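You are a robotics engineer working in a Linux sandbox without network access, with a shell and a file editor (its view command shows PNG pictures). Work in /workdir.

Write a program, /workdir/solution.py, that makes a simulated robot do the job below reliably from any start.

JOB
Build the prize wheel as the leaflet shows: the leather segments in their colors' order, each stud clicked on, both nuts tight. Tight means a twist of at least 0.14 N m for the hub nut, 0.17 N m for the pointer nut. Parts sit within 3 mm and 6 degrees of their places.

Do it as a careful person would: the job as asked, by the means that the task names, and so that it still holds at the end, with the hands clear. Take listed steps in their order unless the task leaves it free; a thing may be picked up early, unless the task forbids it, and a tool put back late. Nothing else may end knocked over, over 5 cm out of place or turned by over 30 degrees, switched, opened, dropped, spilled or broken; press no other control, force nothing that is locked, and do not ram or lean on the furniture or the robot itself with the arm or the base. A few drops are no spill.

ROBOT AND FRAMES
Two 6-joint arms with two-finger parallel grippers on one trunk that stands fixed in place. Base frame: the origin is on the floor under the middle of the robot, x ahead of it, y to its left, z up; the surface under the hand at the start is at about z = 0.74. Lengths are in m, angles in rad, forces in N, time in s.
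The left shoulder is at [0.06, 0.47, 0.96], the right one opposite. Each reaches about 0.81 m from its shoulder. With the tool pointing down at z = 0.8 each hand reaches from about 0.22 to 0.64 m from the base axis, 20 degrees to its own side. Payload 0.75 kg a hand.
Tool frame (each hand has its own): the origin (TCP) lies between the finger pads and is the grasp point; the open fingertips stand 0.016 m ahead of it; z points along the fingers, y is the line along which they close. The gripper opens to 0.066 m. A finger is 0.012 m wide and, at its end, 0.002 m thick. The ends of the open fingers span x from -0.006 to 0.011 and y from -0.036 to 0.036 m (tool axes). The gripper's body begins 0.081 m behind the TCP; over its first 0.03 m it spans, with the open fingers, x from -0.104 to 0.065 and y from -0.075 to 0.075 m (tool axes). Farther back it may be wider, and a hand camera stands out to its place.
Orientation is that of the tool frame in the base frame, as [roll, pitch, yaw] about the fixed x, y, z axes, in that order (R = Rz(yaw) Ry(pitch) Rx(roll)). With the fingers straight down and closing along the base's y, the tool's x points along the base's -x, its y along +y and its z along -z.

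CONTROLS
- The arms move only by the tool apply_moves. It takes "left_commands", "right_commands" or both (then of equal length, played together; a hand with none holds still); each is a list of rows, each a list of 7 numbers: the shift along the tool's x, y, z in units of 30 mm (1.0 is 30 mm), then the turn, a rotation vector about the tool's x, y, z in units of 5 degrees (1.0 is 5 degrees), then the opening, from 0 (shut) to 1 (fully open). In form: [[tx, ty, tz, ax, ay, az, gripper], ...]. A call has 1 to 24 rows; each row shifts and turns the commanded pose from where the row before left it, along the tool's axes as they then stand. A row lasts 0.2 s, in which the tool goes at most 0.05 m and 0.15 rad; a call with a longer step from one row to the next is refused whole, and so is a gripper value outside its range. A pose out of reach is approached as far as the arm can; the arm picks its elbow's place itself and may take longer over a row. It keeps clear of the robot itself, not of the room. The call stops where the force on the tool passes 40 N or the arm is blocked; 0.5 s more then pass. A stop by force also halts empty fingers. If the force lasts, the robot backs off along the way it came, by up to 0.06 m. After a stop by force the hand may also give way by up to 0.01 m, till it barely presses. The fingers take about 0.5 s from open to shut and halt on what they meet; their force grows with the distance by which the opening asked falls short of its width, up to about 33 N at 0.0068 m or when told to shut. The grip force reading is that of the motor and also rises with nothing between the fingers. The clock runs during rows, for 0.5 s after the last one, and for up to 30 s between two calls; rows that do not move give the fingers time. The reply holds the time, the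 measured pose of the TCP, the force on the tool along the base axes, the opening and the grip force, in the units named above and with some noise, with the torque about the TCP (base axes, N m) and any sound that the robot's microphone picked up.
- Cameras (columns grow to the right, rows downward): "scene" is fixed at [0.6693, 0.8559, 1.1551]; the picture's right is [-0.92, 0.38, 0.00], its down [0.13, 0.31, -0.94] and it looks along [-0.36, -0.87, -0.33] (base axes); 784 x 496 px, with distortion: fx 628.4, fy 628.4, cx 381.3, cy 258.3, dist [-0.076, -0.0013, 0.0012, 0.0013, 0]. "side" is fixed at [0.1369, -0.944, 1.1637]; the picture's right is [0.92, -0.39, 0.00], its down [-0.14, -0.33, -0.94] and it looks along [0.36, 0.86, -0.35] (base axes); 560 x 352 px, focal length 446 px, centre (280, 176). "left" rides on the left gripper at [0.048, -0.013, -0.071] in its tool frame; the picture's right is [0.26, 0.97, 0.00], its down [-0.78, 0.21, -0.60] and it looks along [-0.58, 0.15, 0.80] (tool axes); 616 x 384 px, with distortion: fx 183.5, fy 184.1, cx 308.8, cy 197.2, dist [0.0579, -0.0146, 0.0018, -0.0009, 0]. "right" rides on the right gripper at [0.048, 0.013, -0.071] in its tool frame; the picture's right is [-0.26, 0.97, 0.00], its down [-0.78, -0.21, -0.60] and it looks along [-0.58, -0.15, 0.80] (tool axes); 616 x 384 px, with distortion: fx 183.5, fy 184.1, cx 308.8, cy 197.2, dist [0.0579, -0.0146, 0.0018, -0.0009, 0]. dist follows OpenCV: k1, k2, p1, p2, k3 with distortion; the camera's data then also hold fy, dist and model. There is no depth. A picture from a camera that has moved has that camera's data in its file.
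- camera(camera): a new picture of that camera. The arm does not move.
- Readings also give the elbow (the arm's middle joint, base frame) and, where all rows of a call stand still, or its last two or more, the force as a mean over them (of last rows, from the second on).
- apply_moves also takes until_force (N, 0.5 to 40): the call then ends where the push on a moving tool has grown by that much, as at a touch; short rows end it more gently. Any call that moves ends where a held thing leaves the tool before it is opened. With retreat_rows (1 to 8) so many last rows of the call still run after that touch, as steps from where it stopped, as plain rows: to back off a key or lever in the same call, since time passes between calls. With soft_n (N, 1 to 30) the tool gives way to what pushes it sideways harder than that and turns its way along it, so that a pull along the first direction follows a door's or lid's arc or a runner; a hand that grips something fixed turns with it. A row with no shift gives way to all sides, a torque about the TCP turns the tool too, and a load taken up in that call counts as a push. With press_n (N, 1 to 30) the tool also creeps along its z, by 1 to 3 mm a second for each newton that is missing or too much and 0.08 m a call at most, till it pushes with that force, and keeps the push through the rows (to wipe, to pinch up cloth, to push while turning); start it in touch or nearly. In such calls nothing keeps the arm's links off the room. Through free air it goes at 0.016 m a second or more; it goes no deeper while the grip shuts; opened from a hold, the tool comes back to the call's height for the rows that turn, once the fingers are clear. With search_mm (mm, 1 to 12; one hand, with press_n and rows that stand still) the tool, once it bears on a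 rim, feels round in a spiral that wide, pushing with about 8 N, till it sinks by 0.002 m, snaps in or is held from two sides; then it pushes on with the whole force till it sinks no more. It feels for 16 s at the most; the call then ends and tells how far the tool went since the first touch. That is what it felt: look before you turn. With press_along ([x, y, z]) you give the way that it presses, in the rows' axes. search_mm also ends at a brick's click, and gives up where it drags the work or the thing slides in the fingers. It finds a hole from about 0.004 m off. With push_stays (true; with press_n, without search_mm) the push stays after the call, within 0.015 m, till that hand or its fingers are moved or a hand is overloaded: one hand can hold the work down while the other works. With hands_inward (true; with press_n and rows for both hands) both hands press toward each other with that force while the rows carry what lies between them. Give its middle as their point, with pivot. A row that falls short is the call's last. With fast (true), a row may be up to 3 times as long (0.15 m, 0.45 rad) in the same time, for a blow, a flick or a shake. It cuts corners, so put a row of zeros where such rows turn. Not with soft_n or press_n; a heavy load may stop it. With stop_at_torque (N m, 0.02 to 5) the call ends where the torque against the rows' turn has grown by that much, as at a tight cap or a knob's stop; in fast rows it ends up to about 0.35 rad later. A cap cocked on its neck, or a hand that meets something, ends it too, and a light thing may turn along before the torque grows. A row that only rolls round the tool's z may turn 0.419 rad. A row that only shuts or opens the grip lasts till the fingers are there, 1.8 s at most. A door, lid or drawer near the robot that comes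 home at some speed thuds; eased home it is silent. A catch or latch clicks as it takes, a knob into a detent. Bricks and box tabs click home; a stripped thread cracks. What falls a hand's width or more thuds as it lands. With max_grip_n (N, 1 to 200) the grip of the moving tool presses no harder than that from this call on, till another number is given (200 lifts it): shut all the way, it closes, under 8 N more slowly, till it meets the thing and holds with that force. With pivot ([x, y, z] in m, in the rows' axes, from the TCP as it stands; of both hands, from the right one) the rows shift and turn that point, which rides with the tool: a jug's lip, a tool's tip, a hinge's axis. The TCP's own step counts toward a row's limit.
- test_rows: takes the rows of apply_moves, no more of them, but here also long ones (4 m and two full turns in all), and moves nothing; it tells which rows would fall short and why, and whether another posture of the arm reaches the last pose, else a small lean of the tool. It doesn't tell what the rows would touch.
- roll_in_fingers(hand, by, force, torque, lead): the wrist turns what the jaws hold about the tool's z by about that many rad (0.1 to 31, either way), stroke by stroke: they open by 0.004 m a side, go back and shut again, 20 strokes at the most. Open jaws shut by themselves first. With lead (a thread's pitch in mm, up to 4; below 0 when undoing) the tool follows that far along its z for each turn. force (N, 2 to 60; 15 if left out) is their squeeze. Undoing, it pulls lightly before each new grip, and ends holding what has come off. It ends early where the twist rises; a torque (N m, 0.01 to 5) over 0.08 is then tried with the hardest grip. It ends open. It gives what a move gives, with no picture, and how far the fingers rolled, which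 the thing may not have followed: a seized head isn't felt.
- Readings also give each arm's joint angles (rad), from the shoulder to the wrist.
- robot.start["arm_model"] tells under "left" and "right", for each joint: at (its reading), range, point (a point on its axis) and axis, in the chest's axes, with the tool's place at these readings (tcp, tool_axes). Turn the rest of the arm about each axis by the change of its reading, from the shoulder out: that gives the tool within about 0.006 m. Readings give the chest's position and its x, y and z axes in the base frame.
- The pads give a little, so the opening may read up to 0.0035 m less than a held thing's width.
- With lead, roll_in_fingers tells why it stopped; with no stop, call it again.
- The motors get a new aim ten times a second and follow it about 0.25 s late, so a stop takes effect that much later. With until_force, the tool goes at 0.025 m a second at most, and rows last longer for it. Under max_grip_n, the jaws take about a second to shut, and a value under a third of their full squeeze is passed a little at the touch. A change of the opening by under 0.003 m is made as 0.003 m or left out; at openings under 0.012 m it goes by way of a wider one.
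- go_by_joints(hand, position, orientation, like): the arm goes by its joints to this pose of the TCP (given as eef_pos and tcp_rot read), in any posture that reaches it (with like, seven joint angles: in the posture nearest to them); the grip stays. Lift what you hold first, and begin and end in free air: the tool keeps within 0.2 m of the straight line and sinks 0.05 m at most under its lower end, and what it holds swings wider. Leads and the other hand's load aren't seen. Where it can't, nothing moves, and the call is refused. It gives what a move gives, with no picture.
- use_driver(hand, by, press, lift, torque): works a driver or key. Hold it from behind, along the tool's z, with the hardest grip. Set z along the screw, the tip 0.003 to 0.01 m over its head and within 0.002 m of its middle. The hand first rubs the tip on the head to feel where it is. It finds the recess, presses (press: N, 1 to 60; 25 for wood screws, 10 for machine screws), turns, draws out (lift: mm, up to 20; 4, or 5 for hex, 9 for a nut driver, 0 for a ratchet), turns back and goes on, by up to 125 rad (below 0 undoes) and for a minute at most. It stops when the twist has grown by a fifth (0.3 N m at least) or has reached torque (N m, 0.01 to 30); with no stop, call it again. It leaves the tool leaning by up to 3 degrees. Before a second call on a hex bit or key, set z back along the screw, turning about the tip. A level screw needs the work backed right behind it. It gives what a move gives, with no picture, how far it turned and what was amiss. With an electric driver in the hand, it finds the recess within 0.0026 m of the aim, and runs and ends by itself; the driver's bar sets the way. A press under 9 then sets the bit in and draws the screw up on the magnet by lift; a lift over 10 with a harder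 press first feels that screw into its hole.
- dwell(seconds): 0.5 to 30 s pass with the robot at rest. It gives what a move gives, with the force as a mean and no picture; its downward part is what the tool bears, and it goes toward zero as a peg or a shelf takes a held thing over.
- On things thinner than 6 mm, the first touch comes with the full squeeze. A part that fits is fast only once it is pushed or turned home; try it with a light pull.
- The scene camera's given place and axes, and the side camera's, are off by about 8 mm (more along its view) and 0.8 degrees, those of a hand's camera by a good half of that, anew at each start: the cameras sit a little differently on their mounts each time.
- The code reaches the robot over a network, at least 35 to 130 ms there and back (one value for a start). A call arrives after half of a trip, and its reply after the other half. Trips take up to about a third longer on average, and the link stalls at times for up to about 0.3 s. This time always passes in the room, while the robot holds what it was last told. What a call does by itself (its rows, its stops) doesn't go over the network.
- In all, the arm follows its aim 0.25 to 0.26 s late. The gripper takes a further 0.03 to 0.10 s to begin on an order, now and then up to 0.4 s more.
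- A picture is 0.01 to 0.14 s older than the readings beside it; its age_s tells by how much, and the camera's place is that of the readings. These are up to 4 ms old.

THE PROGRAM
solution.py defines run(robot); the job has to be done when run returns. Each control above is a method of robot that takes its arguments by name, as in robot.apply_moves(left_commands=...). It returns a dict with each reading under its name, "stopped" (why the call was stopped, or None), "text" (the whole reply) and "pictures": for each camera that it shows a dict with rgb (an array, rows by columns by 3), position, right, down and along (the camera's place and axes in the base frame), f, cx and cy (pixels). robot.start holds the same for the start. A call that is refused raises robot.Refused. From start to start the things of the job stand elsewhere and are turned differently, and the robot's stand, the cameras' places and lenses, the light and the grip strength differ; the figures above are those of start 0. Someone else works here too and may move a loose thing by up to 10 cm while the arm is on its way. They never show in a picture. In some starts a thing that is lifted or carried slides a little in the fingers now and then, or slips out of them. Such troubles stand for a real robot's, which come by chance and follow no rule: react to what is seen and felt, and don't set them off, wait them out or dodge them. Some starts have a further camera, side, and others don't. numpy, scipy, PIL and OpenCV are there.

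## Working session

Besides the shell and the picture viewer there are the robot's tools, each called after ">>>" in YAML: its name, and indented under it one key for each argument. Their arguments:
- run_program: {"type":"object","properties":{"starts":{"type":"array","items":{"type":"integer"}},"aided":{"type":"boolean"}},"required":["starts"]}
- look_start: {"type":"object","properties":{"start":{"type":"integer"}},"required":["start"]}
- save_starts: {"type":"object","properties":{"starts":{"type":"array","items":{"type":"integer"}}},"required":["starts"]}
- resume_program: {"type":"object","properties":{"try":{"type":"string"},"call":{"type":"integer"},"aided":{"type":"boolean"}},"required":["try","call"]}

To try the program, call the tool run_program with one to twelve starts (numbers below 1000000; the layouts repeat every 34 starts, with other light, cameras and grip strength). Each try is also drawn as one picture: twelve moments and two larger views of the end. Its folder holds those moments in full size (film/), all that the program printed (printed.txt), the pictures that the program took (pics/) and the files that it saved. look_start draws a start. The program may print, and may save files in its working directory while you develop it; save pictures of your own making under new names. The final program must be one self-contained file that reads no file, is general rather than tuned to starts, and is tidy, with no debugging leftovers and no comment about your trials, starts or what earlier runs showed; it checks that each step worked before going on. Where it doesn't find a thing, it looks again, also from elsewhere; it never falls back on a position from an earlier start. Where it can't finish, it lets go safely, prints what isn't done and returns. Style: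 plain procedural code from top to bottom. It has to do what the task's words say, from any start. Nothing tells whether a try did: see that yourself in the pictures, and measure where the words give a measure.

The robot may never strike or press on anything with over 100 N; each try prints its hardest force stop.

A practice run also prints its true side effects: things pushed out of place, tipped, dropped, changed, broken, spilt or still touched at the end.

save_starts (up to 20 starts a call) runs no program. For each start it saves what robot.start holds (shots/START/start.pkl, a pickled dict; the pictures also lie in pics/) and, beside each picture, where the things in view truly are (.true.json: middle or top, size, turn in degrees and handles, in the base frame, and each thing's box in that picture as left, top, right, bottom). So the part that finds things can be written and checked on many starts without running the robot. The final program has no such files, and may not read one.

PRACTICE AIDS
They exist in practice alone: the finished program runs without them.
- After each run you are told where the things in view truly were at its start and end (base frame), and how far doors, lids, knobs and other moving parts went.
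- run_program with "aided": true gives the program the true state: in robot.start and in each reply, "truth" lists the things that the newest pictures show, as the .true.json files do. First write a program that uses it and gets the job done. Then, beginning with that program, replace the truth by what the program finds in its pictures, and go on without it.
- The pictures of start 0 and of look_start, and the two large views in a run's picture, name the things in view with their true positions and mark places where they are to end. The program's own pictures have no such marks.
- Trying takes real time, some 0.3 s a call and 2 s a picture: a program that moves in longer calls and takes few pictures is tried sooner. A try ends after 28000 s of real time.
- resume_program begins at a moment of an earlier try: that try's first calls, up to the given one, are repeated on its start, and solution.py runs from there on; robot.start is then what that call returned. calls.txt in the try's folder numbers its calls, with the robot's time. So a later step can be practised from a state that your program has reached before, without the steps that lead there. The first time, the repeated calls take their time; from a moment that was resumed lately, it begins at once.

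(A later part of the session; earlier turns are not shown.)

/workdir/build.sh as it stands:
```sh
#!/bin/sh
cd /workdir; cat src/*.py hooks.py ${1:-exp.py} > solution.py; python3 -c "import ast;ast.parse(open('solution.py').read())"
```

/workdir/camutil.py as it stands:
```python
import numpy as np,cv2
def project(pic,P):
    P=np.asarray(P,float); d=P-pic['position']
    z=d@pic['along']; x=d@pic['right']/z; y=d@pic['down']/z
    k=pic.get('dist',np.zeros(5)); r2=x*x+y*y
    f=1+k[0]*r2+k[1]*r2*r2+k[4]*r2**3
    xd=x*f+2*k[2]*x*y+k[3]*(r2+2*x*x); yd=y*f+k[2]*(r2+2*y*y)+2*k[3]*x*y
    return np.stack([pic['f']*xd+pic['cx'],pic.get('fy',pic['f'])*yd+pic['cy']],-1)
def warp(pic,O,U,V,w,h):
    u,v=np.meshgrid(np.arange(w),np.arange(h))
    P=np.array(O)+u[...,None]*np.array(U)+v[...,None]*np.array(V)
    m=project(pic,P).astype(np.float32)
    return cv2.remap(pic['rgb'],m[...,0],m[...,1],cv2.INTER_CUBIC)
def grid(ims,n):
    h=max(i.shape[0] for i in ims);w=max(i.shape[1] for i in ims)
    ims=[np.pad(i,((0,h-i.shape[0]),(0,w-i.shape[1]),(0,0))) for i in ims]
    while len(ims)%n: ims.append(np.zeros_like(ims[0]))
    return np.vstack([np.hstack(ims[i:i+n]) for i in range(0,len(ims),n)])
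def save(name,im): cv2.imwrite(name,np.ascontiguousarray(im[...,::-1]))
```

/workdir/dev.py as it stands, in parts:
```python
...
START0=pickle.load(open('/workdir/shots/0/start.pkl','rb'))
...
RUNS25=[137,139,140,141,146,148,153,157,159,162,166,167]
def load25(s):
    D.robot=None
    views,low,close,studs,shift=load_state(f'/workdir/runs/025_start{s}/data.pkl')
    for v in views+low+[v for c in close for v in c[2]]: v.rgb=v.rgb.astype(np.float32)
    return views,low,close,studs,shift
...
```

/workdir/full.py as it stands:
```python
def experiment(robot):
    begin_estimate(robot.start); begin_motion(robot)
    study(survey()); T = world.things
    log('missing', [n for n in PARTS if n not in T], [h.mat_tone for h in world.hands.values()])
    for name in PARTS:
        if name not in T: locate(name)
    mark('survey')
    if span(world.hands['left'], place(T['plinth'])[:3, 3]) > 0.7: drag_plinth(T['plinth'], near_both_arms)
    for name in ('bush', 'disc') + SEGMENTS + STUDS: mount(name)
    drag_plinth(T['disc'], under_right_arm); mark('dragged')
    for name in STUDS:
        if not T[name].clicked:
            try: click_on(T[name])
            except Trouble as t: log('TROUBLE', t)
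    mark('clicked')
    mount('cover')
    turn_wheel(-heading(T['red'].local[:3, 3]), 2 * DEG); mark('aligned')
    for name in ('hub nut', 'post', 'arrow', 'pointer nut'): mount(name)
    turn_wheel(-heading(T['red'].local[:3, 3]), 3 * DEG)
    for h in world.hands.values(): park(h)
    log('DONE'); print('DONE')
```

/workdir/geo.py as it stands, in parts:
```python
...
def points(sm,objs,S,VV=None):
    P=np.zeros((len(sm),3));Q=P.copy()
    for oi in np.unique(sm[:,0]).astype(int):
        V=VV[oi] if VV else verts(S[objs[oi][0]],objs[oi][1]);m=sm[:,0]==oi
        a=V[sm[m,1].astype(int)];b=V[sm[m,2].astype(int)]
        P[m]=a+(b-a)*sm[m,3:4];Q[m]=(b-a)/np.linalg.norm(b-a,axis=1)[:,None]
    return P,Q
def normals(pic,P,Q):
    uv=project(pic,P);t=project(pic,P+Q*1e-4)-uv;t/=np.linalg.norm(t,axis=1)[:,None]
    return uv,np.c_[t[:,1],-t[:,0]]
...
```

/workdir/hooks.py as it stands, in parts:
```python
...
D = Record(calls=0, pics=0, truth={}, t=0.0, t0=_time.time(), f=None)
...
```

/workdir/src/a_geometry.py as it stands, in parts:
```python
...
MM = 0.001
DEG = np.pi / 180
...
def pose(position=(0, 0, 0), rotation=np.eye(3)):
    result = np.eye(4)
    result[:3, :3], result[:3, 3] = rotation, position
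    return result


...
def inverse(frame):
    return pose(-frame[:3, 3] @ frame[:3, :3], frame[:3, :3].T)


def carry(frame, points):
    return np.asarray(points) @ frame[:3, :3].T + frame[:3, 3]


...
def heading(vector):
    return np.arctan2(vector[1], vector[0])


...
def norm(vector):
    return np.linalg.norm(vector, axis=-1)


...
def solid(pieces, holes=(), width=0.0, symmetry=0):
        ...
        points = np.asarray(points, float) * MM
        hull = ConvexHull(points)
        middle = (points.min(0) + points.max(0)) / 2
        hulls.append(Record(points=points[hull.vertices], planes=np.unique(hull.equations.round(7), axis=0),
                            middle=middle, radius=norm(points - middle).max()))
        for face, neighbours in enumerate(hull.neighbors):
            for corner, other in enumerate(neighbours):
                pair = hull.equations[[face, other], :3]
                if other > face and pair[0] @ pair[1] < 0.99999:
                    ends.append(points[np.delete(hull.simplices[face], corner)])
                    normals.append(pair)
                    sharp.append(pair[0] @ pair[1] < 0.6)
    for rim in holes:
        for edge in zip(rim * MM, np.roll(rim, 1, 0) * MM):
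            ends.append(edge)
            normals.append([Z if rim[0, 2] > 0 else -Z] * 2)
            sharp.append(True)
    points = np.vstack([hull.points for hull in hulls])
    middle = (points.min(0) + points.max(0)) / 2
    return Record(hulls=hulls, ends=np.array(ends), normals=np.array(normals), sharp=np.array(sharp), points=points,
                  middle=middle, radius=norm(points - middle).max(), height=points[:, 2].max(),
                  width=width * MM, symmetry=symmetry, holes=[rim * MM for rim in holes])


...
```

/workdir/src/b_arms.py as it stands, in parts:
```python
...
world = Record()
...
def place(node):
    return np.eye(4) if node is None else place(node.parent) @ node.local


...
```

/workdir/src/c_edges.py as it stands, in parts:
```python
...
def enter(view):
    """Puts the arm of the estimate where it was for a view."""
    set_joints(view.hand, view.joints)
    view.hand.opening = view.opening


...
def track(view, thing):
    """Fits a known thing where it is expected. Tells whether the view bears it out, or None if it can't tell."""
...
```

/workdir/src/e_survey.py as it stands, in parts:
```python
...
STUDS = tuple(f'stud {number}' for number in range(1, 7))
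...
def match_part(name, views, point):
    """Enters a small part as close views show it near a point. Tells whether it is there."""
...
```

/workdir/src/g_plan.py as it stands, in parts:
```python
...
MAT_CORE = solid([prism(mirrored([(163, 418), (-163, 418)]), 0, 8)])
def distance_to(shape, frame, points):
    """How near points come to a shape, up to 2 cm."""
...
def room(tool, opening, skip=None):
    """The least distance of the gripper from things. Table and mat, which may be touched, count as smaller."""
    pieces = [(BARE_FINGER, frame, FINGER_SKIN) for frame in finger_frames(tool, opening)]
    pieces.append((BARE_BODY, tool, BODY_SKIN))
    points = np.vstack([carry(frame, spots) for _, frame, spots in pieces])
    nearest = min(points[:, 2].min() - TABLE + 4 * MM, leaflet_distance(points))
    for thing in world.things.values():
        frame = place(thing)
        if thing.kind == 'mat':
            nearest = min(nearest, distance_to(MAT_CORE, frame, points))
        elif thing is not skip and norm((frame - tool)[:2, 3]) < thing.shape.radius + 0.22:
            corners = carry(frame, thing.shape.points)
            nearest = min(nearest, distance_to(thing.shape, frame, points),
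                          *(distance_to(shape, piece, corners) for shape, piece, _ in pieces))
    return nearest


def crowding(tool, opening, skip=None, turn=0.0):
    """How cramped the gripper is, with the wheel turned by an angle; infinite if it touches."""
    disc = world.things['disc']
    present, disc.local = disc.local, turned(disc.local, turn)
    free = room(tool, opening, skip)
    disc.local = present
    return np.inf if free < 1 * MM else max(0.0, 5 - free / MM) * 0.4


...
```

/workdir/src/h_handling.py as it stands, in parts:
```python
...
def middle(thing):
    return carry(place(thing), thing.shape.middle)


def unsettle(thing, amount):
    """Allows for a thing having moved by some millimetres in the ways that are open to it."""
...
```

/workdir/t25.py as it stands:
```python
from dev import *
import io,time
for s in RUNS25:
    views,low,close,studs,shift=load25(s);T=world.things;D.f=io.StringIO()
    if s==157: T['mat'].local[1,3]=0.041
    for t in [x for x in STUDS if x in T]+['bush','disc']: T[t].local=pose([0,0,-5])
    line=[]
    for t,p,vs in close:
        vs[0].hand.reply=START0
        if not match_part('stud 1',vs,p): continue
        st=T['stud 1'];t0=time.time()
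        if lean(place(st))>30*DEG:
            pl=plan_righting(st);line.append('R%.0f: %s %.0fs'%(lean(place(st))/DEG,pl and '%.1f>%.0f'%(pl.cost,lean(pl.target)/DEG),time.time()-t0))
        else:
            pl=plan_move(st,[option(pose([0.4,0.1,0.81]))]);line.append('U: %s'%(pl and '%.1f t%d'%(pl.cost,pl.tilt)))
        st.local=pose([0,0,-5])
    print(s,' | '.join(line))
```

View /workdir/v/a.png

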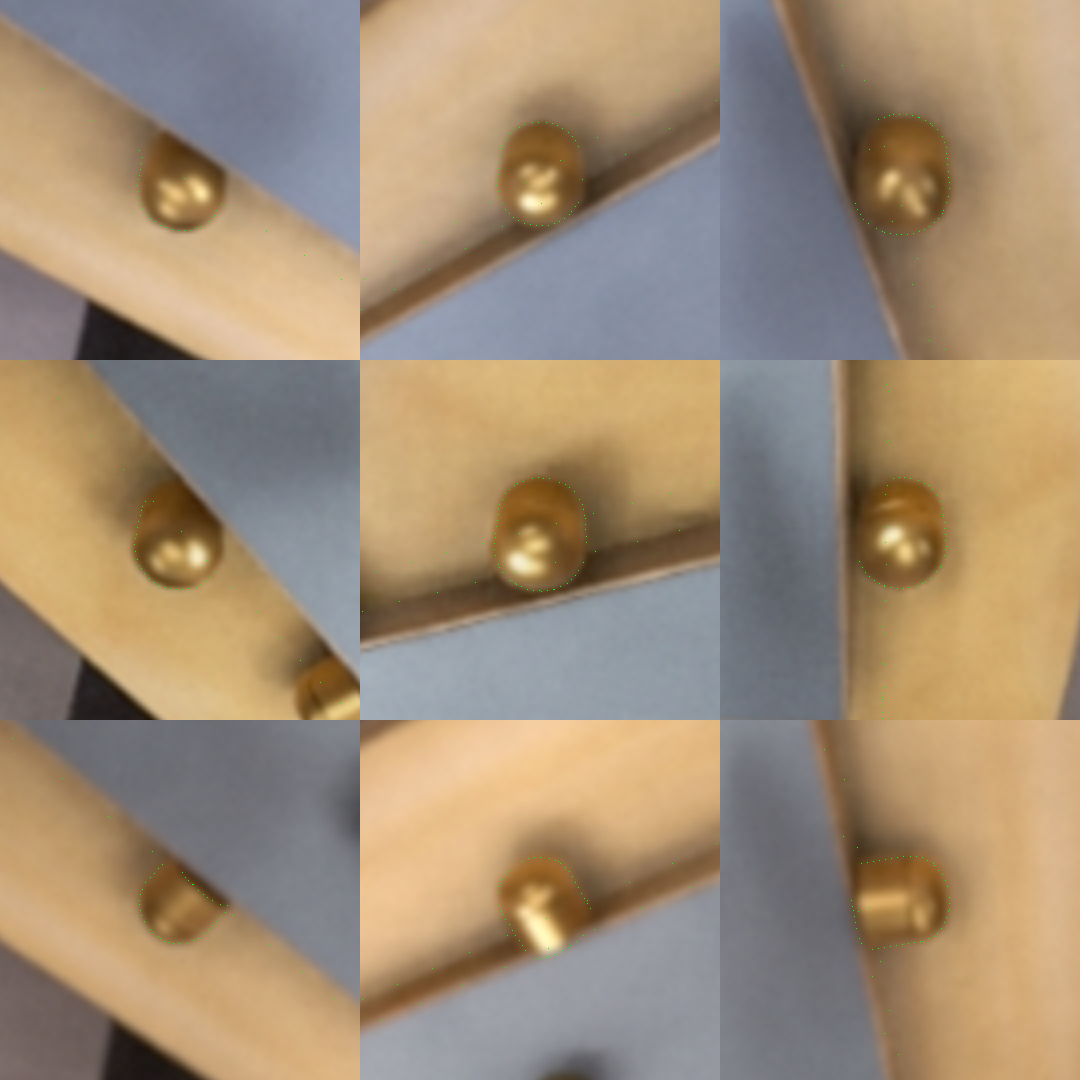

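```bash
cd /workdir; python3 - <<'E'
p='src/a_geometry.py';s=open(p).read()
old='''                if other > face and pair[0] @ pair[1] < 0.99999:
                    ends.append(points[np.delete(hull.simplices[face], corner)])
                    normals.append(pair)
                    sharp.append(pair[0] @ pair[1] < 0.6)
'''
new='''                if other > face and pair[0] @ pair[1] < 0.99999:
                    first, last = points[np.delete(hull.simplices[face], corner)]
                    stops = np.linspace(first, last, int(norm(last - first) / 0.08) + 2)
                    for edge in zip(stops, stops[1:]):
                        ends.append(edge)
                        normals.append(pair)
                        sharp.append(pair[0] @ pair[1] < 0.6)
'''
assert old in s
open(p,'w').write(s.replace(old,new))
E
cat t23.py; cat > t28.py <<'E'
from dev import *
import io,time
for s in RUNS25:
    views,low,close,studs,shift=load25(s);D.f=io.StringIO()
    T=world.things;m=T['mat'];print(s,'before',place(m)[:2,3],'%.2f'%(heading(place(m)[:3,0])/DEG),end=' ')
    for h in world.hands.values(): h.reply=START0
    unsettle(m,4);sc=[]
    for v in views: enter(v); r=track(v,m); sc.append('%s%.0f'%({True:'+',False:'-',None:'?'}[r],m.score*100))
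    print('after',place(m)[:2,3],'%.2f'%(heading(place(m)[:3,0])/DEG),' '.join(sc))
    for t,p,vs in close:
        if t['foot_top_z'][0]>0.745: continue
        sc=[]
        for v in vs: enter(v); r=track(v,m); sc.append('%s%.0f'%({True:'+',False:'-',None:'?'}[r],m.score*100))
        for x in [x for x in STUDS if x in T]+['bush','disc']: T[x].local=pose([0,0,-5])
        if match_part('stud 1',vs,p): print('    ',sc,(carry(inverse(place(m)),middle(T['stud 1']))*1e3).round(1))
E
python3 t28.py
```

```text
from dev import *
from t22 import ortho
import time
ims=[];D.f=sys.stdout
for s in [int(a) for a in sys.argv[1:]] or RUNS25:
    views,low,close,studs,shift=load25(s);old=dict(world.things);mounts={n:h.mount for n,h in world.hands.items()}
    st=dict(START0);begin_estimate(st)
    for n,h in world.hands.items():
        o=next(v.hand for v in views if v.hand.name==n);h.mount=o.mount;h.camera.local=o.mount;h.reply=st
    for v in views: v.hand=world.hands[v.hand.name]
    t0=time.time();study(views);T=world.things
    print(s,'%.0fs'%(time.time()-t0),[h.mat_tone for h in world.hands.values()],place(T['mat'])[:2,3],'missing',[n for n in PARTS if n not in T],'moved',[(n,round(norm(middle(T[n])-middle(old[n]))*1e3)) for n in PARTS if n in T and n in old and n not in STUDS and norm(middle(T[n])-middle(old[n]))>0.004])
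    im=ortho(views,k=0.6)[40:,40:-40].copy()
    for t in T.values():
        c=carry(place(t),t.shape.points);cv2.polylines(im,[cv2.convexHull((np.c_[0.65-c[:,1],0.75-c[:,0]]*600-40).astype(np.int32))],True,(255,0,255) if t.kind=='hub nut' else (255,0,0) if t.kind=='pointer nut' else (0,255,0))
    ims.append(im)
save('v/a.png',grid(ims,3))
137 before [ 0.439 -0.063] 0.10 after [ 0.439 -0.063] 0.09 +89 +94 +100 ?100 ?100 +95 +78 +93 +98 +93 +93 +94
     ['+97', '+79', '+68'] [-181.1  333.6    6.9]
     ['+66', '+69', '+87'] [-95.  429.1   7.5]
139 before [0.474 0.04 ] -0.14 after [0.475 0.039] -0.14 +74 +78 +94 ?94 +99 +67 +79 +86 +85 +58 -54 +68
     ['-44', '-42', '-53'] [-198.4  189.8    7.7]
     ['+58', '+77', '+74'] [-92.8 428.    8. ]
140 before [ 0.483 -0.058] 0.19 after [ 0.483 -0.059] 0.19 +93 +98 +94 ?94 +80 +89 +92 +97 +98 +96 +95 +86
     ['+90', '+67', '+70'] [-205.3  169.2    7.5]
141 before [0.483 0.043] 0.50 after [0.483 0.043] 0.47 +93 +98 +96 ?96 +99 +91 +71 +70 +96 -51 +85 +77
     ['+67', '+78', '+96'] [-174.1  388.5    7.1]
     ['+100', '+86', '+62'] [-205.3  300.9    7.1]
146 before [ 0.481 -0.057] 0.70 after [ 0.484 -0.057] 0.61 +86 +96 +95 ?95 +92 +80 +89 +96 +96 +99 +94 +87
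     ['+96', '+61', '+67'] [-206.8  349.2    6.9]
     ['+87', '+66', '+67'] [-172.6  251.7    8.6]
148 before [0.48  0.041] 0.02 after [0.48  0.041] 0.01 +79 +95 +91 ?91 +98 +78 +92 +95 +98 +55 +56 +66
     ['+80', '+99', '+96'] [-59.6 437.2   7.1]
     ['+68', '+64', '+97'] [-160.1  428.6    7.9]
     ['+87', '+64', '+92'] [-174.   304.5    7.6]
153 before [0.482 0.04 ] -0.17 after [0.482 0.04 ] -0.18 +91 +94 +97 ?97 +98 +86 +95 +97 +97 -52 +57 +75
     ['+69', '+74', '+93'] [-187.8  423.3    8.8]
157 before [0.474 0.07 ] 0.09 after [0.474 0.07 ] 0.09 -47 +79 +70 +58 +58 +57 +78 +76 +58 -16 -13 -40
     ['+94', '+69', '-50'] [-173.5  186.8    7.6]
     ['-29', '-27', '-35'] [-26.5 418.4   7. ]
159 before [ 0.43  -0.009] 0.20 after [ 0.429 -0.009] 0.21 +85 +95 +99 ?99 ?99 +96 +83 +98 +99 +89 +61 +86
     ['+83', '+56', '+97'] [-128.7  452.2    7.1]
162 before [ 0.48  -0.161] -0.13 after [ 0.48  -0.161] -0.12 +91 +96 +95 ?95 +96 +92 +90 +95 +98 +99 +97 +89
     ['+74', '+89', '+96'] [-84.2 462.5   7.8]
     ['+90', '+70', '+74'] [-174.1  290.2    8.9]
166 before [ 0.474 -0.058] 0.42 after [ 0.474 -0.058] 0.43 +65 +85 +97 ?97 +84 +76 +76 +81 +92 +97 +91 +75
     ['+60', '+67', '-45'] [-167.7  377.3    9.2]
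     ['-51', '+70', '+67'] [-175.7  458.5    8. ]
     ['-19', '+57', '-44'] [-176.9  194.2    8.6]
167 before [ 0.485 -0.012] -0.22 after [ 0.485 -0.011] -0.24 +79 +95 +95 ?95 +96 +82 +90 +95 +95 +88 +70 +82
     ['+86', '+73', '+69'] [-203.1   30.     7.9]
     ['+80', '+74', '+98'] [-172.8  -83.5    8.3]
```

```bash
cd /workdir; python3 - <<'E'
p='src/g_plan.py';s=open(p).read()
s=s.replace("""            nearest = min(nearest, distance_to(MAT_CORE, frame, points))
""","""            distance = distance_to(MAT_CORE, frame, points)
            nearest = min(nearest, max(distance, 1.5 * MM + distance / 4))
""")
s=s.replace("return np.inf if free < 1 * MM else max(0.0, 5 - free / MM) * 0.4","return np.inf if free < 1 * MM else np.interp(free / MM, (1, 2, 5), (3.5, 1.2, 0))")
open(p,'w').write(s)
E
python3 t25.py; ./build.sh full.py
```

```text
137 R90: 5.7>25 1s | U: 0.4 t0 | U: 0.0 t0
139 R90: 6.6>25 1s | U: 1.2 t-5 | U: 0.0 t0
140 R90: 4.5>20 1s | U: 4.3 t-20 | U: 4.4 t-20
141 U: 0.6 t0 | R90: 4.2>20 1s | U: 0.0 t0
146 R90: 3.5>15 1s | U: 5.7 t15 | U: 3.1 t15
148 R90: 3.2>10 1s | U: 0.1 t0 | U: 0.5 t0
153 R129: 10.3>84 0s | U: 0.0 t0 | U: 0.0 t0
157 R93: 6.6>23 1s | U: 1.1 t0 | R157: 11.5>87 1s
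159 R180: 14.5>95 8s | U: 0.0 t0 | U: 0.0 t0
162 R90: 3.2>10 1s | R91: 4.6>11 1s | U: 0.0 t0
166 U: 7.7 t-20 | R90: 3.6>15 1s | R93: 4.1>13 1s
167 R90: 3.8>15 1s | U: 3.8 t25
```

>>> run_program:
  starts: [204,205,206,207,208,209,210,211,212,213,214,215]
  aided: true

```text
start 204: the program ran to its end; ended at 2515 s after 1534 calls; force stops 1, the hardest at 40 N; side effects: none; picture: runs/028_start204/film.png
truly, at the start (base frame, m): wheel plinth middle [0.478, -0.06, 0.8], turned -90.0 degrees; nylon bush middle [0.402, 0.165, 0.76], turned -90.0 degrees; wheel disc middle [0.559, 0.294, 0.769], turned 171.0 degrees; red leather segment middle [0.574, -0.245, 0.759], turned 0.0 degrees; cream leather segment middle [0.336, -0.45, 0.759], turned 70.0 degrees; blue leather segment middle [0.481, -0.245, 0.759], turned 0.0 degrees; yellow leather segment middle [0.668, -0.36, 0.754], turned 134.0 degrees; black leather segment middle [0.512, -0.352, 0.759], turned 98.0 degrees; green leather segment middle [0.388, -0.245, 0.759], turned 0.0 degrees; hub cover middle [0.475, 0.087, 0.761], turned -57.0 degrees; pointer post middle [0.408, 0.098, 0.782], turned -90.0 degrees; pointer arrow middle [0.599, 0.089, 0.757], turned -118.0 degrees; dome stud middle [0.403, 0.353, 0.759], turned -83.0 degrees; dome stud middle [0.35, 0.279, 0.759], turned -90.0 degrees; dome stud middle [0.318, 0.329, 0.759], turned 81.0 degrees; dome stud middle [0.355, 0.215, 0.759], turned 77.0 degrees
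truly, at the end (base frame, m): wheel plinth middle [0.441, -0.221, 0.8], turned -88.0 degrees; nylon bush middle [0.413, -0.222, 0.78], turned 161.0 degrees; wheel disc middle [0.413, -0.222, 0.805], turned -92.0 degrees; red leather segment middle [0.441, -0.277, 0.803], turned -62.0 degrees; cream leather segment middle [0.474, -0.225, 0.803], turned -2.0 degrees; blue leather segment middle [0.445, -0.17, 0.803], turned 58.0 degrees; yellow leather segment middle [0.389, -0.181, 0.825], turned 76.0 degrees; black leather segment middle [0.35, -0.22, 0.803], turned 176.0 degrees; green leather segment middle [0.379, -0.275, 0.803], turned -123.0 degrees; hub cover middle [0.413, -0.222, 0.821], turned 140.0 degrees; pointer post middle [0.538, -0.217, 0.802], turned -88.0 degrees; pointer arrow middle [0.515, -0.217, 0.837], turned -88.0 degrees; dome stud middle [0.479, -0.224, 0.818], turned 85.0 degrees; dome stud middle [0.448, -0.166, 0.818], turned 150.0 degrees; dome stud middle [0.406, -0.173, 0.803], turned 103.0 degrees; dome stud middle [0.444, -0.28, 0.818], turned -164.0 degrees
heel
    raise Trouble('the wheel does not turn as it should')
<run_path>.Trouble: the wheel does not turn as it should

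calls 1534 pics 280 real 5914

start 205: the program ran to its end; ended at 2082 s after 1215 calls; force stops 0; side effects: none; picture: runs/028_start205/film.png
truly, at the start (base frame, m): wheel plinth middle [0.428, -0.06, 0.8], turned -90.0 degrees; nylon bush middle [0.352, 0.165, 0.76], turned -90.0 degrees; wheel disc middle [0.531, 0.304, 0.769], turned 167.0 degrees; red leather segment middle [0.524, -0.245, 0.759], turned 0.0 degrees; cream leather segment middle [0.328, -0.46, 0.759], turned 176.0 degrees; blue leather segment middle [0.407, -0.217, 0.759], turned 0.0 degrees; yellow leather segment middle [0.567, -0.46, 0.759], turned 30.0 degrees; black leather segment middle [0.567, -0.338, 0.759], turned 97.0 degrees; green leather segment middle [0.294, -0.219, 0.759], turned 143.0 degrees; hub cover middle [0.43, 0.098, 0.761], turned -90.0 degrees; pointer post middle [0.358, 0.098, 0.782], turned -90.0 degrees; pointer arrow middle [0.497, 0.102, 0.757], turned -147.0 degrees; dome stud middle [0.271, 0.333, 0.759], turned 24.0 degrees; dome stud middle [0.25, 0.273, 0.747], turned 90.0 degrees; dome stud middle [0.335, 0.368, 0.747], turned 66.0 degrees; dome stud middle [0.283, -0.078, 0.759], turned -103.0 degrees
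truly, at the end (base frame, m): wheel plinth middle [0.391, -0.158, 0.8], turned -86.0 degrees; nylon bush middle [0.364, -0.16, 0.78], turned 154.0 degrees; wheel disc middle [0.364, -0.16, 0.805], turned -26.0 degrees; red leather segment middle [0.425, -0.156, 0.803], turned 4.0 degrees; cream leather segment middle [0.391, -0.105, 0.803], turned 64.0 degrees; blue leather segment middle [0.329, -0.109, 0.803], turned 124.0 degrees; yellow leather segment middle [0.301, -0.163, 0.803], turned -176.0 degrees; black leather segment middle [0.336, -0.215, 0.803], turned -116.0 degrees; green leather segment middle [0.398, -0.212, 0.803], turned -55.0 degrees; hub cover middle [0.364, -0.16, 0.821], turned -156.0 degrees; pointer post middle [0.489, -0.152, 0.802], turned -176.0 degrees; pointer arrow middle [0.466, -0.153, 0.837], turned -87.0 degrees; dome stud middle [0.298, -0.164, 0.818], turned 83.0 degrees; dome stud middle [0.43, -0.156, 0.818], turned -131.0 degrees; dome stud middle [0.393, -0.101, 0.818], turned -76.0 degrees; dome stud middle [0.327, -0.105, 0.818], turned 93.0 degrees
DONE
calls 1215 pics 261 real 3569

start 206: the program ran to its end; ended at 499 s after 326 calls; force stops 0; side effects: none; picture: runs/028_start206/film.png
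truly, at the start (base frame, m): wheel plinth middle [0.478, 0.04, 0.8], turned -90.0 degrees; nylon bush middle [0.402, 0.265, 0.76], turned -90.0 degrees; wheel disc middle [0.54, 0.35, 0.769], turned -90.0 degrees; red leather segment middle [0.587, -0.159, 0.759], turned 3.0 degrees; cream leather segment middle [0.338, -0.265, 0.759], turned -75.0 degrees; blue leather segment middle [0.481, -0.145, 0.759], turned 0.0 degrees; yellow leather segment middle [0.685, -0.243, 0.747], turned -74.0 degrees; black leather segment middle [0.448, -0.301, 0.759], turned 36.0 degrees; green leather segment middle [0.349, -0.1, 0.759], turned 89.0 degrees; hub cover middle [0.48, 0.186, 0.761], turned -33.0 degrees; pointer post middle [0.389, 0.206, 0.782], turned 66.0 degrees; pointer arrow middle [0.577, 0.198, 0.757], turned -90.0 degrees; dome stud middle [0.317, 0.123, 0.759], turned 46.0 degrees; dome stud middle [0.331, 0.299, 0.759], turned 24.0 degrees; dome stud middle [0.316, 0.023, 0.759], turned -121.0 degrees; dome stud middle [0.326, 0.341, 0.759], turned -66.0 degrees
truly, at the end (base frame, m): wheel plinth middle [0.477, 0.04, 0.8], turned -90.0 degrees; nylon bush middle [0.45, 0.04, 0.78], turned -14.0 degrees; wheel disc middle [0.45, 0.04, 0.805], turned 137.0 degrees; red leather segment middle [0.51, 0.025, 0.803], turned -13.0 degrees; cream leather segment middle [0.492, 0.085, 0.803], turned 45.0 degrees; blue leather segment middle [0.431, 0.099, 0.803], turned 106.0 degrees; yellow leather segment middle [0.685, -0.243, 0.747], turned -74.0 degrees; black leather segment middle [0.407, -0.006, 0.803], turned -133.0 degrees; green leather segment middle [0.468, -0.019, 0.803], turned -74.0 degrees; hub cover middle [0.48, 0.186, 0.761], turned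 -33.0 degrees; pointer post middle [0.389, 0.206, 0.782], turned 65.0 degrees; pointer arrow middle [0.577, 0.198, 0.757], turned -90.0 degrees; dome stud middle [0.317, 0.123, 0.759], turned 46.0 degrees; dome stud middle [0.331, 0.299, 0.759], turned 24.0 degrees; dome stud middle [0.316, 0.023, 0.759], turned -121.0 degrees; dome stud middle [0.326, 0.341, 0.759], turned -66.0 degrees
070, in mount
    raise Trouble(f'the {name} could not be mounted')
<run_path>.Trouble: the yellow could not be mounted

calls 326 pics 82 real 817

start 207: the program ran to its end; ended at 2030 s after 1165 calls; force stops 0; side effects: none; picture: runs/028_start207/film.png
truly, at the start (base frame, m): wheel plinth middle [0.478, 0.04, 0.8], turned -90.0 degrees; nylon bush middle [0.402, 0.265, 0.76], turned -90.0 degrees; wheel disc middle [0.608, 0.423, 0.769], turned 34.0 degrees; red leather segment middle [0.574, -0.145, 0.759], turned 0.0 degrees; cream leather segment middle [0.38, -0.348, 0.759], turned 74.0 degrees; blue leather segment middle [0.481, -0.145, 0.759], turned 0.0 degrees; yellow leather segment middle [0.663, -0.306, 0.754], turned -173.0 degrees; black leather segment middle [0.543, -0.336, 0.759], turned 48.0 degrees; green leather segment middle [0.393, -0.109, 0.759], turned 90.0 degrees; hub cover middle [0.473, 0.178, 0.761], turned 0.0 degrees; pointer post middle [0.384, 0.208, 0.782], turned -16.0 degrees; pointer arrow middle [0.575, 0.169, 0.757], turned 82.0 degrees; dome stud middle [0.321, 0.348, 0.759], turned 170.0 degrees; dome stud middle [0.276, 0.229, 0.747], turned 95.0 degrees; dome stud middle [0.383, 0.468, 0.747], turned 49.0 degrees; dome stud middle [0.348, 0.426, 0.759], turned 165.0 degrees
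truly, at the end (base frame, m): wheel plinth middle [0.44, -0.209, 0.8], turned -88.0 degrees; nylon bush middle [0.413, -0.209, 0.78], turned 0.0 degrees; wheel disc middle [0.413, -0.21, 0.805], turned -89.0 degrees; red leather segment middle [0.474, -0.209, 0.803], turned 1.0 degrees; cream leather segment middle [0.442, -0.155, 0.803], turned 61.0 degrees; blue leather segment middle [0.381, -0.157, 0.803], turned 121.0 degrees; yellow leather segment middle [0.35, -0.21, 0.803], turned -180.0 degrees; black leather segment middle [0.382, -0.264, 0.803], turned -119.0 degrees; green leather segment middle [0.444, -0.263, 0.803], turned -59.0 degrees; hub cover middle [0.413, -0.21, 0.821], turned 70.0 degrees; pointer post middle [0.538, -0.205, 0.802], turned -88.0 degrees; pointer arrow middle [0.515, -0.206, 0.837], turned -89.0 degrees; dome stud middle [0.38, -0.267, 0.818], turned 175.0 degrees; dome stud middle [0.446, -0.266, 0.818], turned 179.0 degrees; dome stud middle [0.479, -0.209, 0.818], turned 98.0 degrees; dome stud middle [0.347, -0.211, 0.818], turned 145.0 degrees
DONE
calls 1165 pics 256 real 3593

start 208: the program ran to its end; ended at 2173 s after 1297 calls; force stops 0; side effects: none; picture: runs/028_start208/film.png
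truly, at the start (base frame, m): wheel plinth middle [0.478, -0.06, 0.8], turned -90.0 degrees; nylon bush middle [0.402, 0.165, 0.76], turned -90.0 degrees; wheel disc middle [0.558, 0.328, 0.769], turned 13.0 degrees; red leather segment middle [0.598, -0.261, 0.759], turned 11.0 degrees; cream leather segment middle [0.326, -0.357, 0.759], turned 179.0 degrees; blue leather segment middle [0.481, -0.245, 0.759], turned 0.0 degrees; yellow leather segment middle [0.592, -0.442, 0.759], turned -30.0 degrees; black leather segment middle [0.454, -0.416, 0.759], turned 3.0 degrees; green leather segment middle [0.388, -0.245, 0.759], turned 0.0 degrees; hub cover middle [0.45, 0.088, 0.761], turned 1.0 degrees; pointer post middle [0.396, 0.102, 0.782], turned 114.0 degrees; pointer arrow middle [0.532, 0.11, 0.757], turned -150.0 degrees; dome stud middle [0.342, 0.353, 0.759], turned 17.0 degrees; dome stud middle [0.316, 0.04, 0.759], turned 114.0 degrees; dome stud middle [0.345, 0.206, 0.759], turned -70.0 degrees; dome stud middle [0.275, 0.108, 0.747], turned -84.0 degrees
truly, at the end (base frame, m): wheel plinth middle [0.444, -0.225, 0.8], turned -89.0 degrees; nylon bush middle [0.417, -0.225, 0.78], turned 37.0 degrees; wheel disc middle [0.416, -0.225, 0.805], turned 152.0 degrees; red leather segment middle [0.478, -0.223, 0.803], turned 2.0 degrees; cream leather segment middle [0.445, -0.171, 0.803], turned 61.0 degrees; blue leather segment middle [0.384, -0.173, 0.803], turned 122.0 degrees; yellow leather segment middle [0.354, -0.227, 0.803], turned -178.0 degrees; black leather segment middle [0.387, -0.28, 0.803], turned -118.0 degrees; green leather segment middle [0.449, -0.278, 0.803], turned -58.0 degrees; hub cover middle [0.416, -0.225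, 0.821], turned 133.0 degrees; pointer post middle [0.541, -0.222, 0.802], turned -179.0 degrees; pointer arrow middle [0.519, -0.223, 0.837], turned -89.0 degrees; dome stud middle [0.385, -0.283, 0.818], turned 148.0 degrees; dome stud middle [0.482, -0.223, 0.818], turned 120.0 degrees; dome stud middle [0.448, -0.167, 0.818], turned -136.0 degrees; dome stud middle [0.451, -0.281, 0.818], turned 104.0 degrees
DONE
calls 1297 pics 255 real 3976

start 209: the program ran to its end; ended at 210 s after 100 calls; force stops 0; side effects: none; picture: runs/028_start209/film.png
truly, at the start (base frame, m): wheel plinth middle [0.478, 0.04, 0.8], turned -90.0 degrees; nylon bush middle [0.402, 0.265, 0.76], turned -90.0 degrees; wheel disc middle [0.571, 0.418, 0.769], turned -14.0 degrees; red leather segment middle [0.574, -0.145, 0.759], turned 0.0 degrees; cream leather segment middle [0.589, -0.249, 0.759], turned -110.0 degrees; blue leather segment middle [0.481, -0.145, 0.759], turned 0.0 degrees; yellow leather segment middle [0.577, -0.358, 0.759], turned 18.0 degrees; black leather segment middle [0.418, -0.303, 0.759], turned 73.0 degrees; green leather segment middle [0.375, -0.139, 0.759], turned 146.0 degrees; hub cover middle [0.478, 0.221, 0.761], turned 32.0 degrees; pointer post middle [0.408, 0.198, 0.782], turned -90.0 degrees; pointer arrow middle [0.562, 0.21, 0.757], turned 126.0 degrees; dome stud middle [0.344, 0.273, 0.759], turned -156.0 degrees; dome stud middle [0.349, 0.41, 0.759], turned -148.0 degrees; dome stud middle [0.306, 0.427, 0.747], turned 72.0 degrees; dome stud middle [0.275, 0.34, 0.747], turned 93.0 degrees
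truly, at the end (base frame, m): wheel plinth middle [0.478, 0.04, 0.8], turned -90.0 degrees; nylon bush middle [0.402, 0.265, 0.76], turned -90.0 degrees; wheel disc middle [0.571, 0.418, 0.769], turned -14.0 degrees; red leather segment middle [0.574, -0.145, 0.759], turned 0.0 degrees; cream leather segment middle [0.589, -0.249, 0.759], turned -110.0 degrees; blue leather segment middle [0.481, -0.145, 0.759], turned 0.0 degrees; yellow leather segment middle [0.577, -0.358, 0.759], turned 18.0 degrees; black leather segment middle [0.418, -0.303, 0.759], turned 73.0 degrees; green leather segment middle [0.375, -0.139, 0.759], turned 146.0 degrees; hub cover middle [0.478, 0.221, 0.761], turned 32.0 degrees; pointer post middle [0.408, 0.198, 0.782], turned -90.0 degrees; pointer arrow middle [0.562, 0.21, 0.757], turned 126.0 degrees; dome stud middle [0.344, 0.273, 0.759], turned -156.0 degrees; dome stud middle [0.349, 0.41, 0.759], turned -148.0 degrees; dome stud middle [0.306, 0.427, 0.747], turned 72.0 degrees; dome stud middle [0.275, 0.34, 0.747], turned 93.0 degrees
e 1562, in locate
    raise Trouble(f'the {name} is not to be found')
<run_path>.Trouble: the yellow is not to be found

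calls 100 pics 42 real 365

start 210: the program ran to its end; ended at 1521 s after 831 calls; force stops 0; side effects: none; picture: runs/028_start210/film.png
truly, at the start (base frame, m): wheel plinth middle [0.428, -0.01, 0.8], turned -90.0 degrees; nylon bush middle [0.416, 0.289, 0.76], turned -104.0 degrees; wheel disc middle [0.563, 0.363, 0.769], turned 7.0 degrees; red leather segment middle [0.549, -0.216, 0.759], turned 9.0 degrees; cream leather segment middle [0.3, -0.345, 0.759], turned 18.0 degrees; blue leather segment middle [0.431, -0.195, 0.759], turned 0.0 degrees; yellow leather segment middle [0.571, -0.339, 0.759], turned 95.0 degrees; black leather segment middle [0.412, -0.403, 0.759], turned 103.0 degrees; green leather segment middle [0.329, -0.213, 0.759], turned -40.0 degrees; hub cover middle [0.43, 0.148, 0.761], turned -90.0 degrees; pointer post middle [0.354, 0.162, 0.782], turned -2.0 degrees; pointer arrow middle [0.505, 0.164, 0.757], turned 152.0 degrees; dome stud middle [0.275, 0.372, 0.759], turned 52.0 degrees; dome stud middle [0.296, 0.452, 0.747], turned -173.0 degrees; dome stud middle [0.268, 0.328, 0.759], turned -93.0 degrees; dome stud middle [0.283, 0.083, 0.759], turned 108.0 degrees
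truly, at the end (base frame, m): wheel plinth middle [0.433, -0.013, 0.8], turned -91.0 degrees; nylon bush middle [0.406, -0.012, 0.78], turned -19.0 degrees; wheel disc middle [0.405, -0.012, 0.805], turned 135.0 degrees; red leather segment middle [0.466, -0.028, 0.803], turned -16.0 degrees; cream leather segment middle [0.45, 0.031, 0.803], turned 45.0 degrees; blue leather segment middle [0.39, 0.047, 0.803], turned 104.0 degrees; yellow leather segment middle [0.346, 0.004, 0.803], turned 164.0 degrees; black leather segment middle [0.362, -0.056, 0.803], turned -135.0 degrees; green leather segment middle [0.422, -0.072, 0.803], turned -76.0 degrees; hub cover middle [0.43, 0.148, 0.761], turned -90.0 degrees; pointer post middle [0.354, 0.162, 0.782], turned -2.0 degrees; pointer arrow middle [0.505, 0.164, 0.757], turned 152.0 degrees; dome stud middle [0.275, 0.372, 0.759], turned 52.0 degrees; dome stud middle [0.452, 0.034, 0.819], turned -30.0 degrees; dome stud middle [0.268, 0.328, 0.759], turned -93.0 degrees; dome stud middle [0.342, 0.005, 0.819], turned 125.0 degrees
070, in mount
    raise Trouble(f'the {name} could not be mounted')
<run_path>.Trouble: the stud 5 could not be mounted

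calls 831 pics 242 real 2020

start 211: the program ran to its end; ended at 2947 s after 1640 calls; force stops 1, the hardest at 40 N; side effects: none; picture: runs/028_start211/film.png
truly, at the start (base frame, m): wheel plinth middle [0.428, -0.06, 0.8], turned -90.0 degrees; nylon bush middle [0.423, 0.162, 0.76], turned 165.0 degrees; wheel disc middle [0.492, 0.299, 0.769], turned 1.0 degrees; red leather segment middle [0.524, -0.245, 0.759], turned 0.0 degrees; cream leather segment middle [0.34, -0.435, 0.759], turned 76.0 degrees; blue leather segment middle [0.431, -0.245, 0.759], turned 0.0 degrees; yellow leather segment middle [0.583, -0.405, 0.759], turned 149.0 degrees; black leather segment middle [0.39, -0.345, 0.759], turned 91.0 degrees; green leather segment middle [0.339, -0.254, 0.759], turned -83.0 degrees; hub cover middle [0.43, 0.098, 0.761], turned -90.0 degrees; pointer post middle [0.358, 0.098, 0.782], turned -90.0 degrees; pointer arrow middle [0.545, 0.129, 0.757], turned 145.0 degrees; dome stud middle [0.314, 0.402, 0.747], turned 8.0 degrees; dome stud middle [0.266, 0.118, 0.759], turned 97.0 degrees; dome stud middle [0.3, 0.206, 0.759], turned 19.0 degrees; dome stud middle [0.269, 0.268, 0.759], turned 160.0 degrees
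truly, at the end (base frame, m): wheel plinth middle [0.386, -0.168, 0.8], turned -91.0 degrees; nylon bush middle [0.359, -0.168, 0.78], turned 138.0 degrees; wheel disc middle [0.359, -0.168, 0.805], turned 172.0 degrees; red leather segment middle [0.406, -0.149, 0.819], turned 15.0 degrees; cream leather segment middle [0.367, -0.105, 0.803], turned 81.0 degrees; blue leather segment middle [0.311, -0.13, 0.803], turned 143.0 degrees; yellow leather segment middle [0.302, -0.191, 0.803], turned -157.0 degrees; black leather segment middle [0.352, -0.229, 0.803], turned -98.0 degrees; green leather segment middle [0.408, -0.206, 0.803], turned -37.0 degrees; hub cover middle [0.359, -0.168, 0.822], turned -83.0 degrees; pointer post middle [0.484, -0.169, 0.802], turned 180.0 degrees; pointer arrow middle [0.461, -0.169, 0.837], turned -91.0 degrees; dome stud middle [0.368, -0.102, 0.818], turned -139.0 degrees; dome stud middle [0.421, -0.219, 0.817], turned 167.0 degrees; dome stud middle [0.307, -0.127, 0.818], turned 110.0 degrees; dome stud middle [0.164, -0.156, 0.053], turned 21.0 degrees
in mount
    raise Trouble(f'the {name} could not be mounted')
<run_path>.Trouble: the pointer nut could not be mounted

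calls 1640 pics 388 real 5882

start 212: the program ran to its end; ended at 2878 s after 1548 calls; force stops 0; side effects: none; picture: runs/028_start212/film.png
truly, at the start (base frame, m): wheel plinth middle [0.478, -0.06, 0.8], turned -90.0 degrees; nylon bush middle [0.402, 0.165, 0.76], turned -90.0 degrees; wheel disc middle [0.627, 0.28, 0.769], turned -85.0 degrees; red leather segment middle [0.574, -0.245, 0.759], turned 0.0 degrees; cream leather segment middle [0.332, -0.374, 0.759], turned -19.0 degrees; blue leather segment middle [0.481, -0.245, 0.759], turned 0.0 degrees; yellow leather segment middle [0.561, -0.438, 0.759], turned -169.0 degrees; black leather segment middle [0.439, -0.394, 0.759], turned 160.0 degrees; green leather segment middle [0.388, -0.245, 0.759], turned 0.0 degrees; hub cover middle [0.489, 0.079, 0.761], turned 166.0 degrees; pointer post middle [0.403, 0.082, 0.782], turned 75.0 degrees; pointer arrow middle [0.577, 0.098, 0.757], turned -90.0 degrees; dome stud middle [0.326, 0.295, 0.759], turned -47.0 degrees; dome stud middle [0.415, 0.353, 0.759], turned -24.0 degrees; dome stud middle [0.329, 0.333, 0.759], turned 98.0 degrees; dome stud middle [0.33, -0.039, 0.759], turned 69.0 degrees
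truly, at the end (base frame, m): wheel plinth middle [0.449, -0.224, 0.8], turned -89.0 degrees; nylon bush middle [0.422, -0.225, 0.78], turned 54.0 degrees; wheel disc middle [0.421, -0.224, 0.805], turned 89.0 degrees; red leather segment middle [0.484, -0.225, 0.803], turned -1.0 degrees; cream leather segment middle [0.453, -0.172, 0.803], turned 59.0 degrees; blue leather segment middle [0.392, -0.17, 0.803], turned 119.0 degrees; yellow leather segment middle [0.359, -0.224, 0.803], turned 180.0 degrees; black leather segment middle [0.39, -0.278, 0.803], turned -120.0 degrees; green leather segment middle [0.451, -0.279, 0.803], turned -62.0 degrees; hub cover middle [0.421, -0.224, 0.821], turned -74.0 degrees; pointer post middle [0.547, -0.223, 0.802], turned 0.0 degrees; pointer arrow middle [0.524, -0.223, 0.837], turned -90.0 degrees; dome stud middle [0.455, -0.168, 0.818], turned 141.0 degrees; dome stud middle [0.487, -0.226, 0.818], turned -97.0 degrees; dome stud middle [0.453, -0.282, 0.818], turned -141.0 degrees; dome stud middle [0.355, -0.223, 0.818], turned -5.0 degrees
in mount
    raise Trouble(f'the {name} could not be mounted')
<run_path>.Trouble: the pointer nut could not be mounted

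calls 1548 pics 396 real 5099

start 213: the program ran to its end; ended at 2333 s after 1406 calls; force stops 0; side effects: none; picture: runs/028_start213/film.png
truly, at the start (base frame, m): wheel plinth middle [0.428, -0.16, 0.8], turned -90.0 degrees; nylon bush middle [0.352, 0.065, 0.76], turned -90.0 degrees; wheel disc middle [0.511, 0.237, 0.769], turned 161.0 degrees; red leather segment middle [0.524, -0.345, 0.759], turned 0.0 degrees; cream leather segment middle [0.304, -0.543, 0.759], turned 113.0 degrees; blue leather segment middle [0.397, -0.364, 0.759], turned -21.0 degrees; yellow leather segment middle [0.582, -0.528, 0.759], turned 40.0 degrees; black leather segment middle [0.438, -0.494, 0.759], turned 99.0 degrees; green leather segment middle [0.289, -0.348, 0.759], turned 3.0 degrees; hub cover middle [0.42, 0.027, 0.761], turned -142.0 degrees; pointer post middle [0.302, -0.018, 0.782], turned -19.0 degrees; pointer arrow middle [0.527, -0.002, 0.757], turned -90.0 degrees; dome stud middle [0.332, 0.252, 0.759], turned 47.0 degrees; dome stud middle [0.268, 0.172, 0.759], turned 82.0 degrees; dome stud middle [0.309, 0.17, 0.759], turned 75.0 degrees; dome stud middle [0.291, 0.099, 0.759], turned -10.0 degrees
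truly, at the end (base frame, m): wheel plinth middle [0.299, -0.122, 0.8], turned -90.0 degrees; nylon bush middle [0.271, -0.122, 0.78], turned 93.0 degrees; wheel disc middle [0.272, -0.122, 0.805], turned -92.0 degrees; red leather segment middle [0.333, -0.125, 0.803], turned -2.0 degrees; cream leather segment middle [0.304, -0.07, 0.803], turned 57.0 degrees; blue leather segment middle [0.243, -0.067, 0.803], turned 118.0 degrees; yellow leather segment middle [0.21, -0.12, 0.803], turned 178.0 degrees; black leather segment middle [0.238, -0.174, 0.803], turned -122.0 degrees; green leather segment middle [0.3, -0.177, 0.803], turned -62.0 degrees; hub cover middle [0.271, -0.122, 0.821], turned 103.0 degrees; pointer post middle [0.397, -0.121, 0.802], turned -1.0 degrees; pointer arrow middle [0.374, -0.122, 0.837], turned -89.0 degrees; dome stud middle [0.206, -0.12, 0.818], turned 151.0 degrees; dome stud middle [0.338, -0.125, 0.818], turned -63.0 degrees; dome stud middle [0.303, -0.18, 0.818], turned -178.0 degrees; dome stud middle [0.292, -0.125, 0.803], turned 124.0 degrees
DONE
calls 1406 pics 255 real 5891

start 214: the program ran to its end; ended at 1933 s after 1125 calls; force stops 0; side effects: none; picture: runs/028_start214/film.png
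truly, at the start (base frame, m): wheel plinth middle [0.478, -0.06, 0.8], turned -90.0 degrees; nylon bush middle [0.551, 0.189, 0.76], turned 26.0 degrees; wheel disc middle [0.544, 0.349, 0.769], turned 92.0 degrees; red leather segment middle [0.574, -0.245, 0.759], turned 0.0 degrees; cream leather segment middle [0.366, -0.351, 0.759], turned 105.0 degrees; blue leather segment middle [0.481, -0.245, 0.759], turned 0.0 degrees; yellow leather segment middle [0.567, -0.424, 0.759], turned -6.0 degrees; black leather segment middle [0.481, -0.37, 0.759], turned 0.0 degrees; green leather segment middle [0.367, -0.228, 0.759], turned -67.0 degrees; hub cover middle [0.485, 0.09, 0.761], turned 46.0 degrees; pointer post middle [0.408, 0.098, 0.782], turned -90.0 degrees; pointer arrow middle [0.584, 0.109, 0.757], turned 40.0 degrees; dome stud middle [0.273, 0.288, 0.747], turned 93.0 degrees; dome stud middle [0.33, -0.036, 0.759], turned 28.0 degrees; dome stud middle [0.307, 0.191, 0.747], turned -104.0 degrees; dome stud middle [0.32, 0.248, 0.759], turned 130.0 degrees
truly, at the end (base frame, m): wheel plinth middle [0.444, -0.233, 0.8], turned -89.0 degrees; nylon bush middle [0.417, -0.233, 0.78], turned -148.0 degrees; wheel disc middle [0.417, -0.234, 0.805], turned -89.0 degrees; red leather segment middle [0.478, -0.232, 0.803], turned 1.0 degrees; cream leather segment middle [0.447, -0.179, 0.803], turned 61.0 degrees; blue leather segment middle [0.385, -0.18, 0.803], turned 121.0 degrees; yellow leather segment middle [0.355, -0.235, 0.803], turned -180.0 degrees; black leather segment middle [0.387, -0.288, 0.803], turned -119.0 degrees; green leather segment middle [0.448, -0.287, 0.803], turned -59.0 degrees; hub cover middle [0.417, -0.234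, 0.821], turned -153.0 degrees; pointer post middle [0.542, -0.231, 0.802], turned -89.0 degrees; pointer arrow middle [0.519, -0.232, 0.837], turned -87.0 degrees; dome stud middle [0.385, -0.292, 0.818], turned 27.0 degrees; dome stud middle [0.351, -0.235, 0.818], turned 119.0 degrees; dome stud middle [0.449, -0.176, 0.818], turned 138.0 degrees; dome stud middle [0.483, -0.232, 0.818], turned -45.0 degrees
DONE
calls 1125 pics 243 real 3371

start 215: the program ran to its end; ended at 962 s after 441 calls; force stops 0; side effects: none; picture: runs/028_start215/film.png
truly, at the start (base frame, m): wheel plinth middle [0.497, -0.066, 0.8], turned 91.0 degrees; nylon bush middle [0.48, 0.166, 0.76], turned -138.0 degrees; wheel disc middle [0.534, 0.336, 0.769], turned -176.0 degrees; red leather segment middle [0.574, -0.245, 0.759], turned 0.0 degrees; cream leather segment middle [0.343, -0.372, 0.759], turned 169.0 degrees; blue leather segment middle [0.481, -0.245, 0.759], turned 0.0 degrees; yellow leather segment middle [0.658, -0.405, 0.756], turned 77.0 degrees; black leather segment middle [0.543, -0.357, 0.759], turned 72.0 degrees; green leather segment middle [0.351, -0.258, 0.759], turned 163.0 degrees; hub cover middle [0.48, 0.098, 0.761], turned -90.0 degrees; pointer post middle [0.406, 0.123, 0.782], turned -98.0 degrees; pointer arrow middle [0.558, 0.089, 0.757], turned -108.0 degrees; dome stud middle [0.307, 0.337, 0.747], turned 161.0 degrees; dome stud middle [0.35, 0.279, 0.759], turned -90.0 degrees; dome stud middle [0.363, 0.331, 0.759], turned 157.0 degrees; dome stud middle [0.275, 0.194, 0.747], turned -82.0 degrees
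truly, at the end (base frame, m): wheel plinth middle [0.414, -0.001, 0.8], turned 94.0 degrees; nylon bush middle [0.483, 0.176, 0.76], turned -142.0 degrees; wheel disc middle [0.534, 0.336, 0.769], turned -176.0 degrees; red leather segment middle [0.574, -0.245, 0.759], turned 0.0 degrees; cream leather segment middle [0.343, -0.372, 0.759], turned 169.0 degrees; blue leather segment middle [0.481, -0.245, 0.759], turned 0.0 degrees; yellow leather segment middle [0.658, -0.405, 0.756], turned 77.0 degrees; black leather segment middle [0.543, -0.357, 0.759], turned 72.0 degrees; green leather segment middle [0.351, -0.258, 0.759], turned 163.0 degrees; hub cover middle [0.472, 0.124, 0.761], turned -103.0 degrees; pointer post middle [0.406, 0.123, 0.782], turned -98.0 degrees; pointer arrow middle [0.558, 0.092, 0.757], turned -113.0 degrees; dome stud middle [0.307, 0.337, 0.747], turned 161.0 degrees; dome stud middle [0.35, 0.279, 0.759], turned -90.0 degrees; dome stud middle [0.363, 0.331, 0.759], turned 157.0 degrees; dome stud middle [0.275, 0.194, 0.747], turned -82.0 degrees
 2070, in mount
    raise Trouble(f'the {name} could not be mounted')
<run_path>.Trouble: the bush could not be mounted

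calls 441 pics 175 real 1017
```

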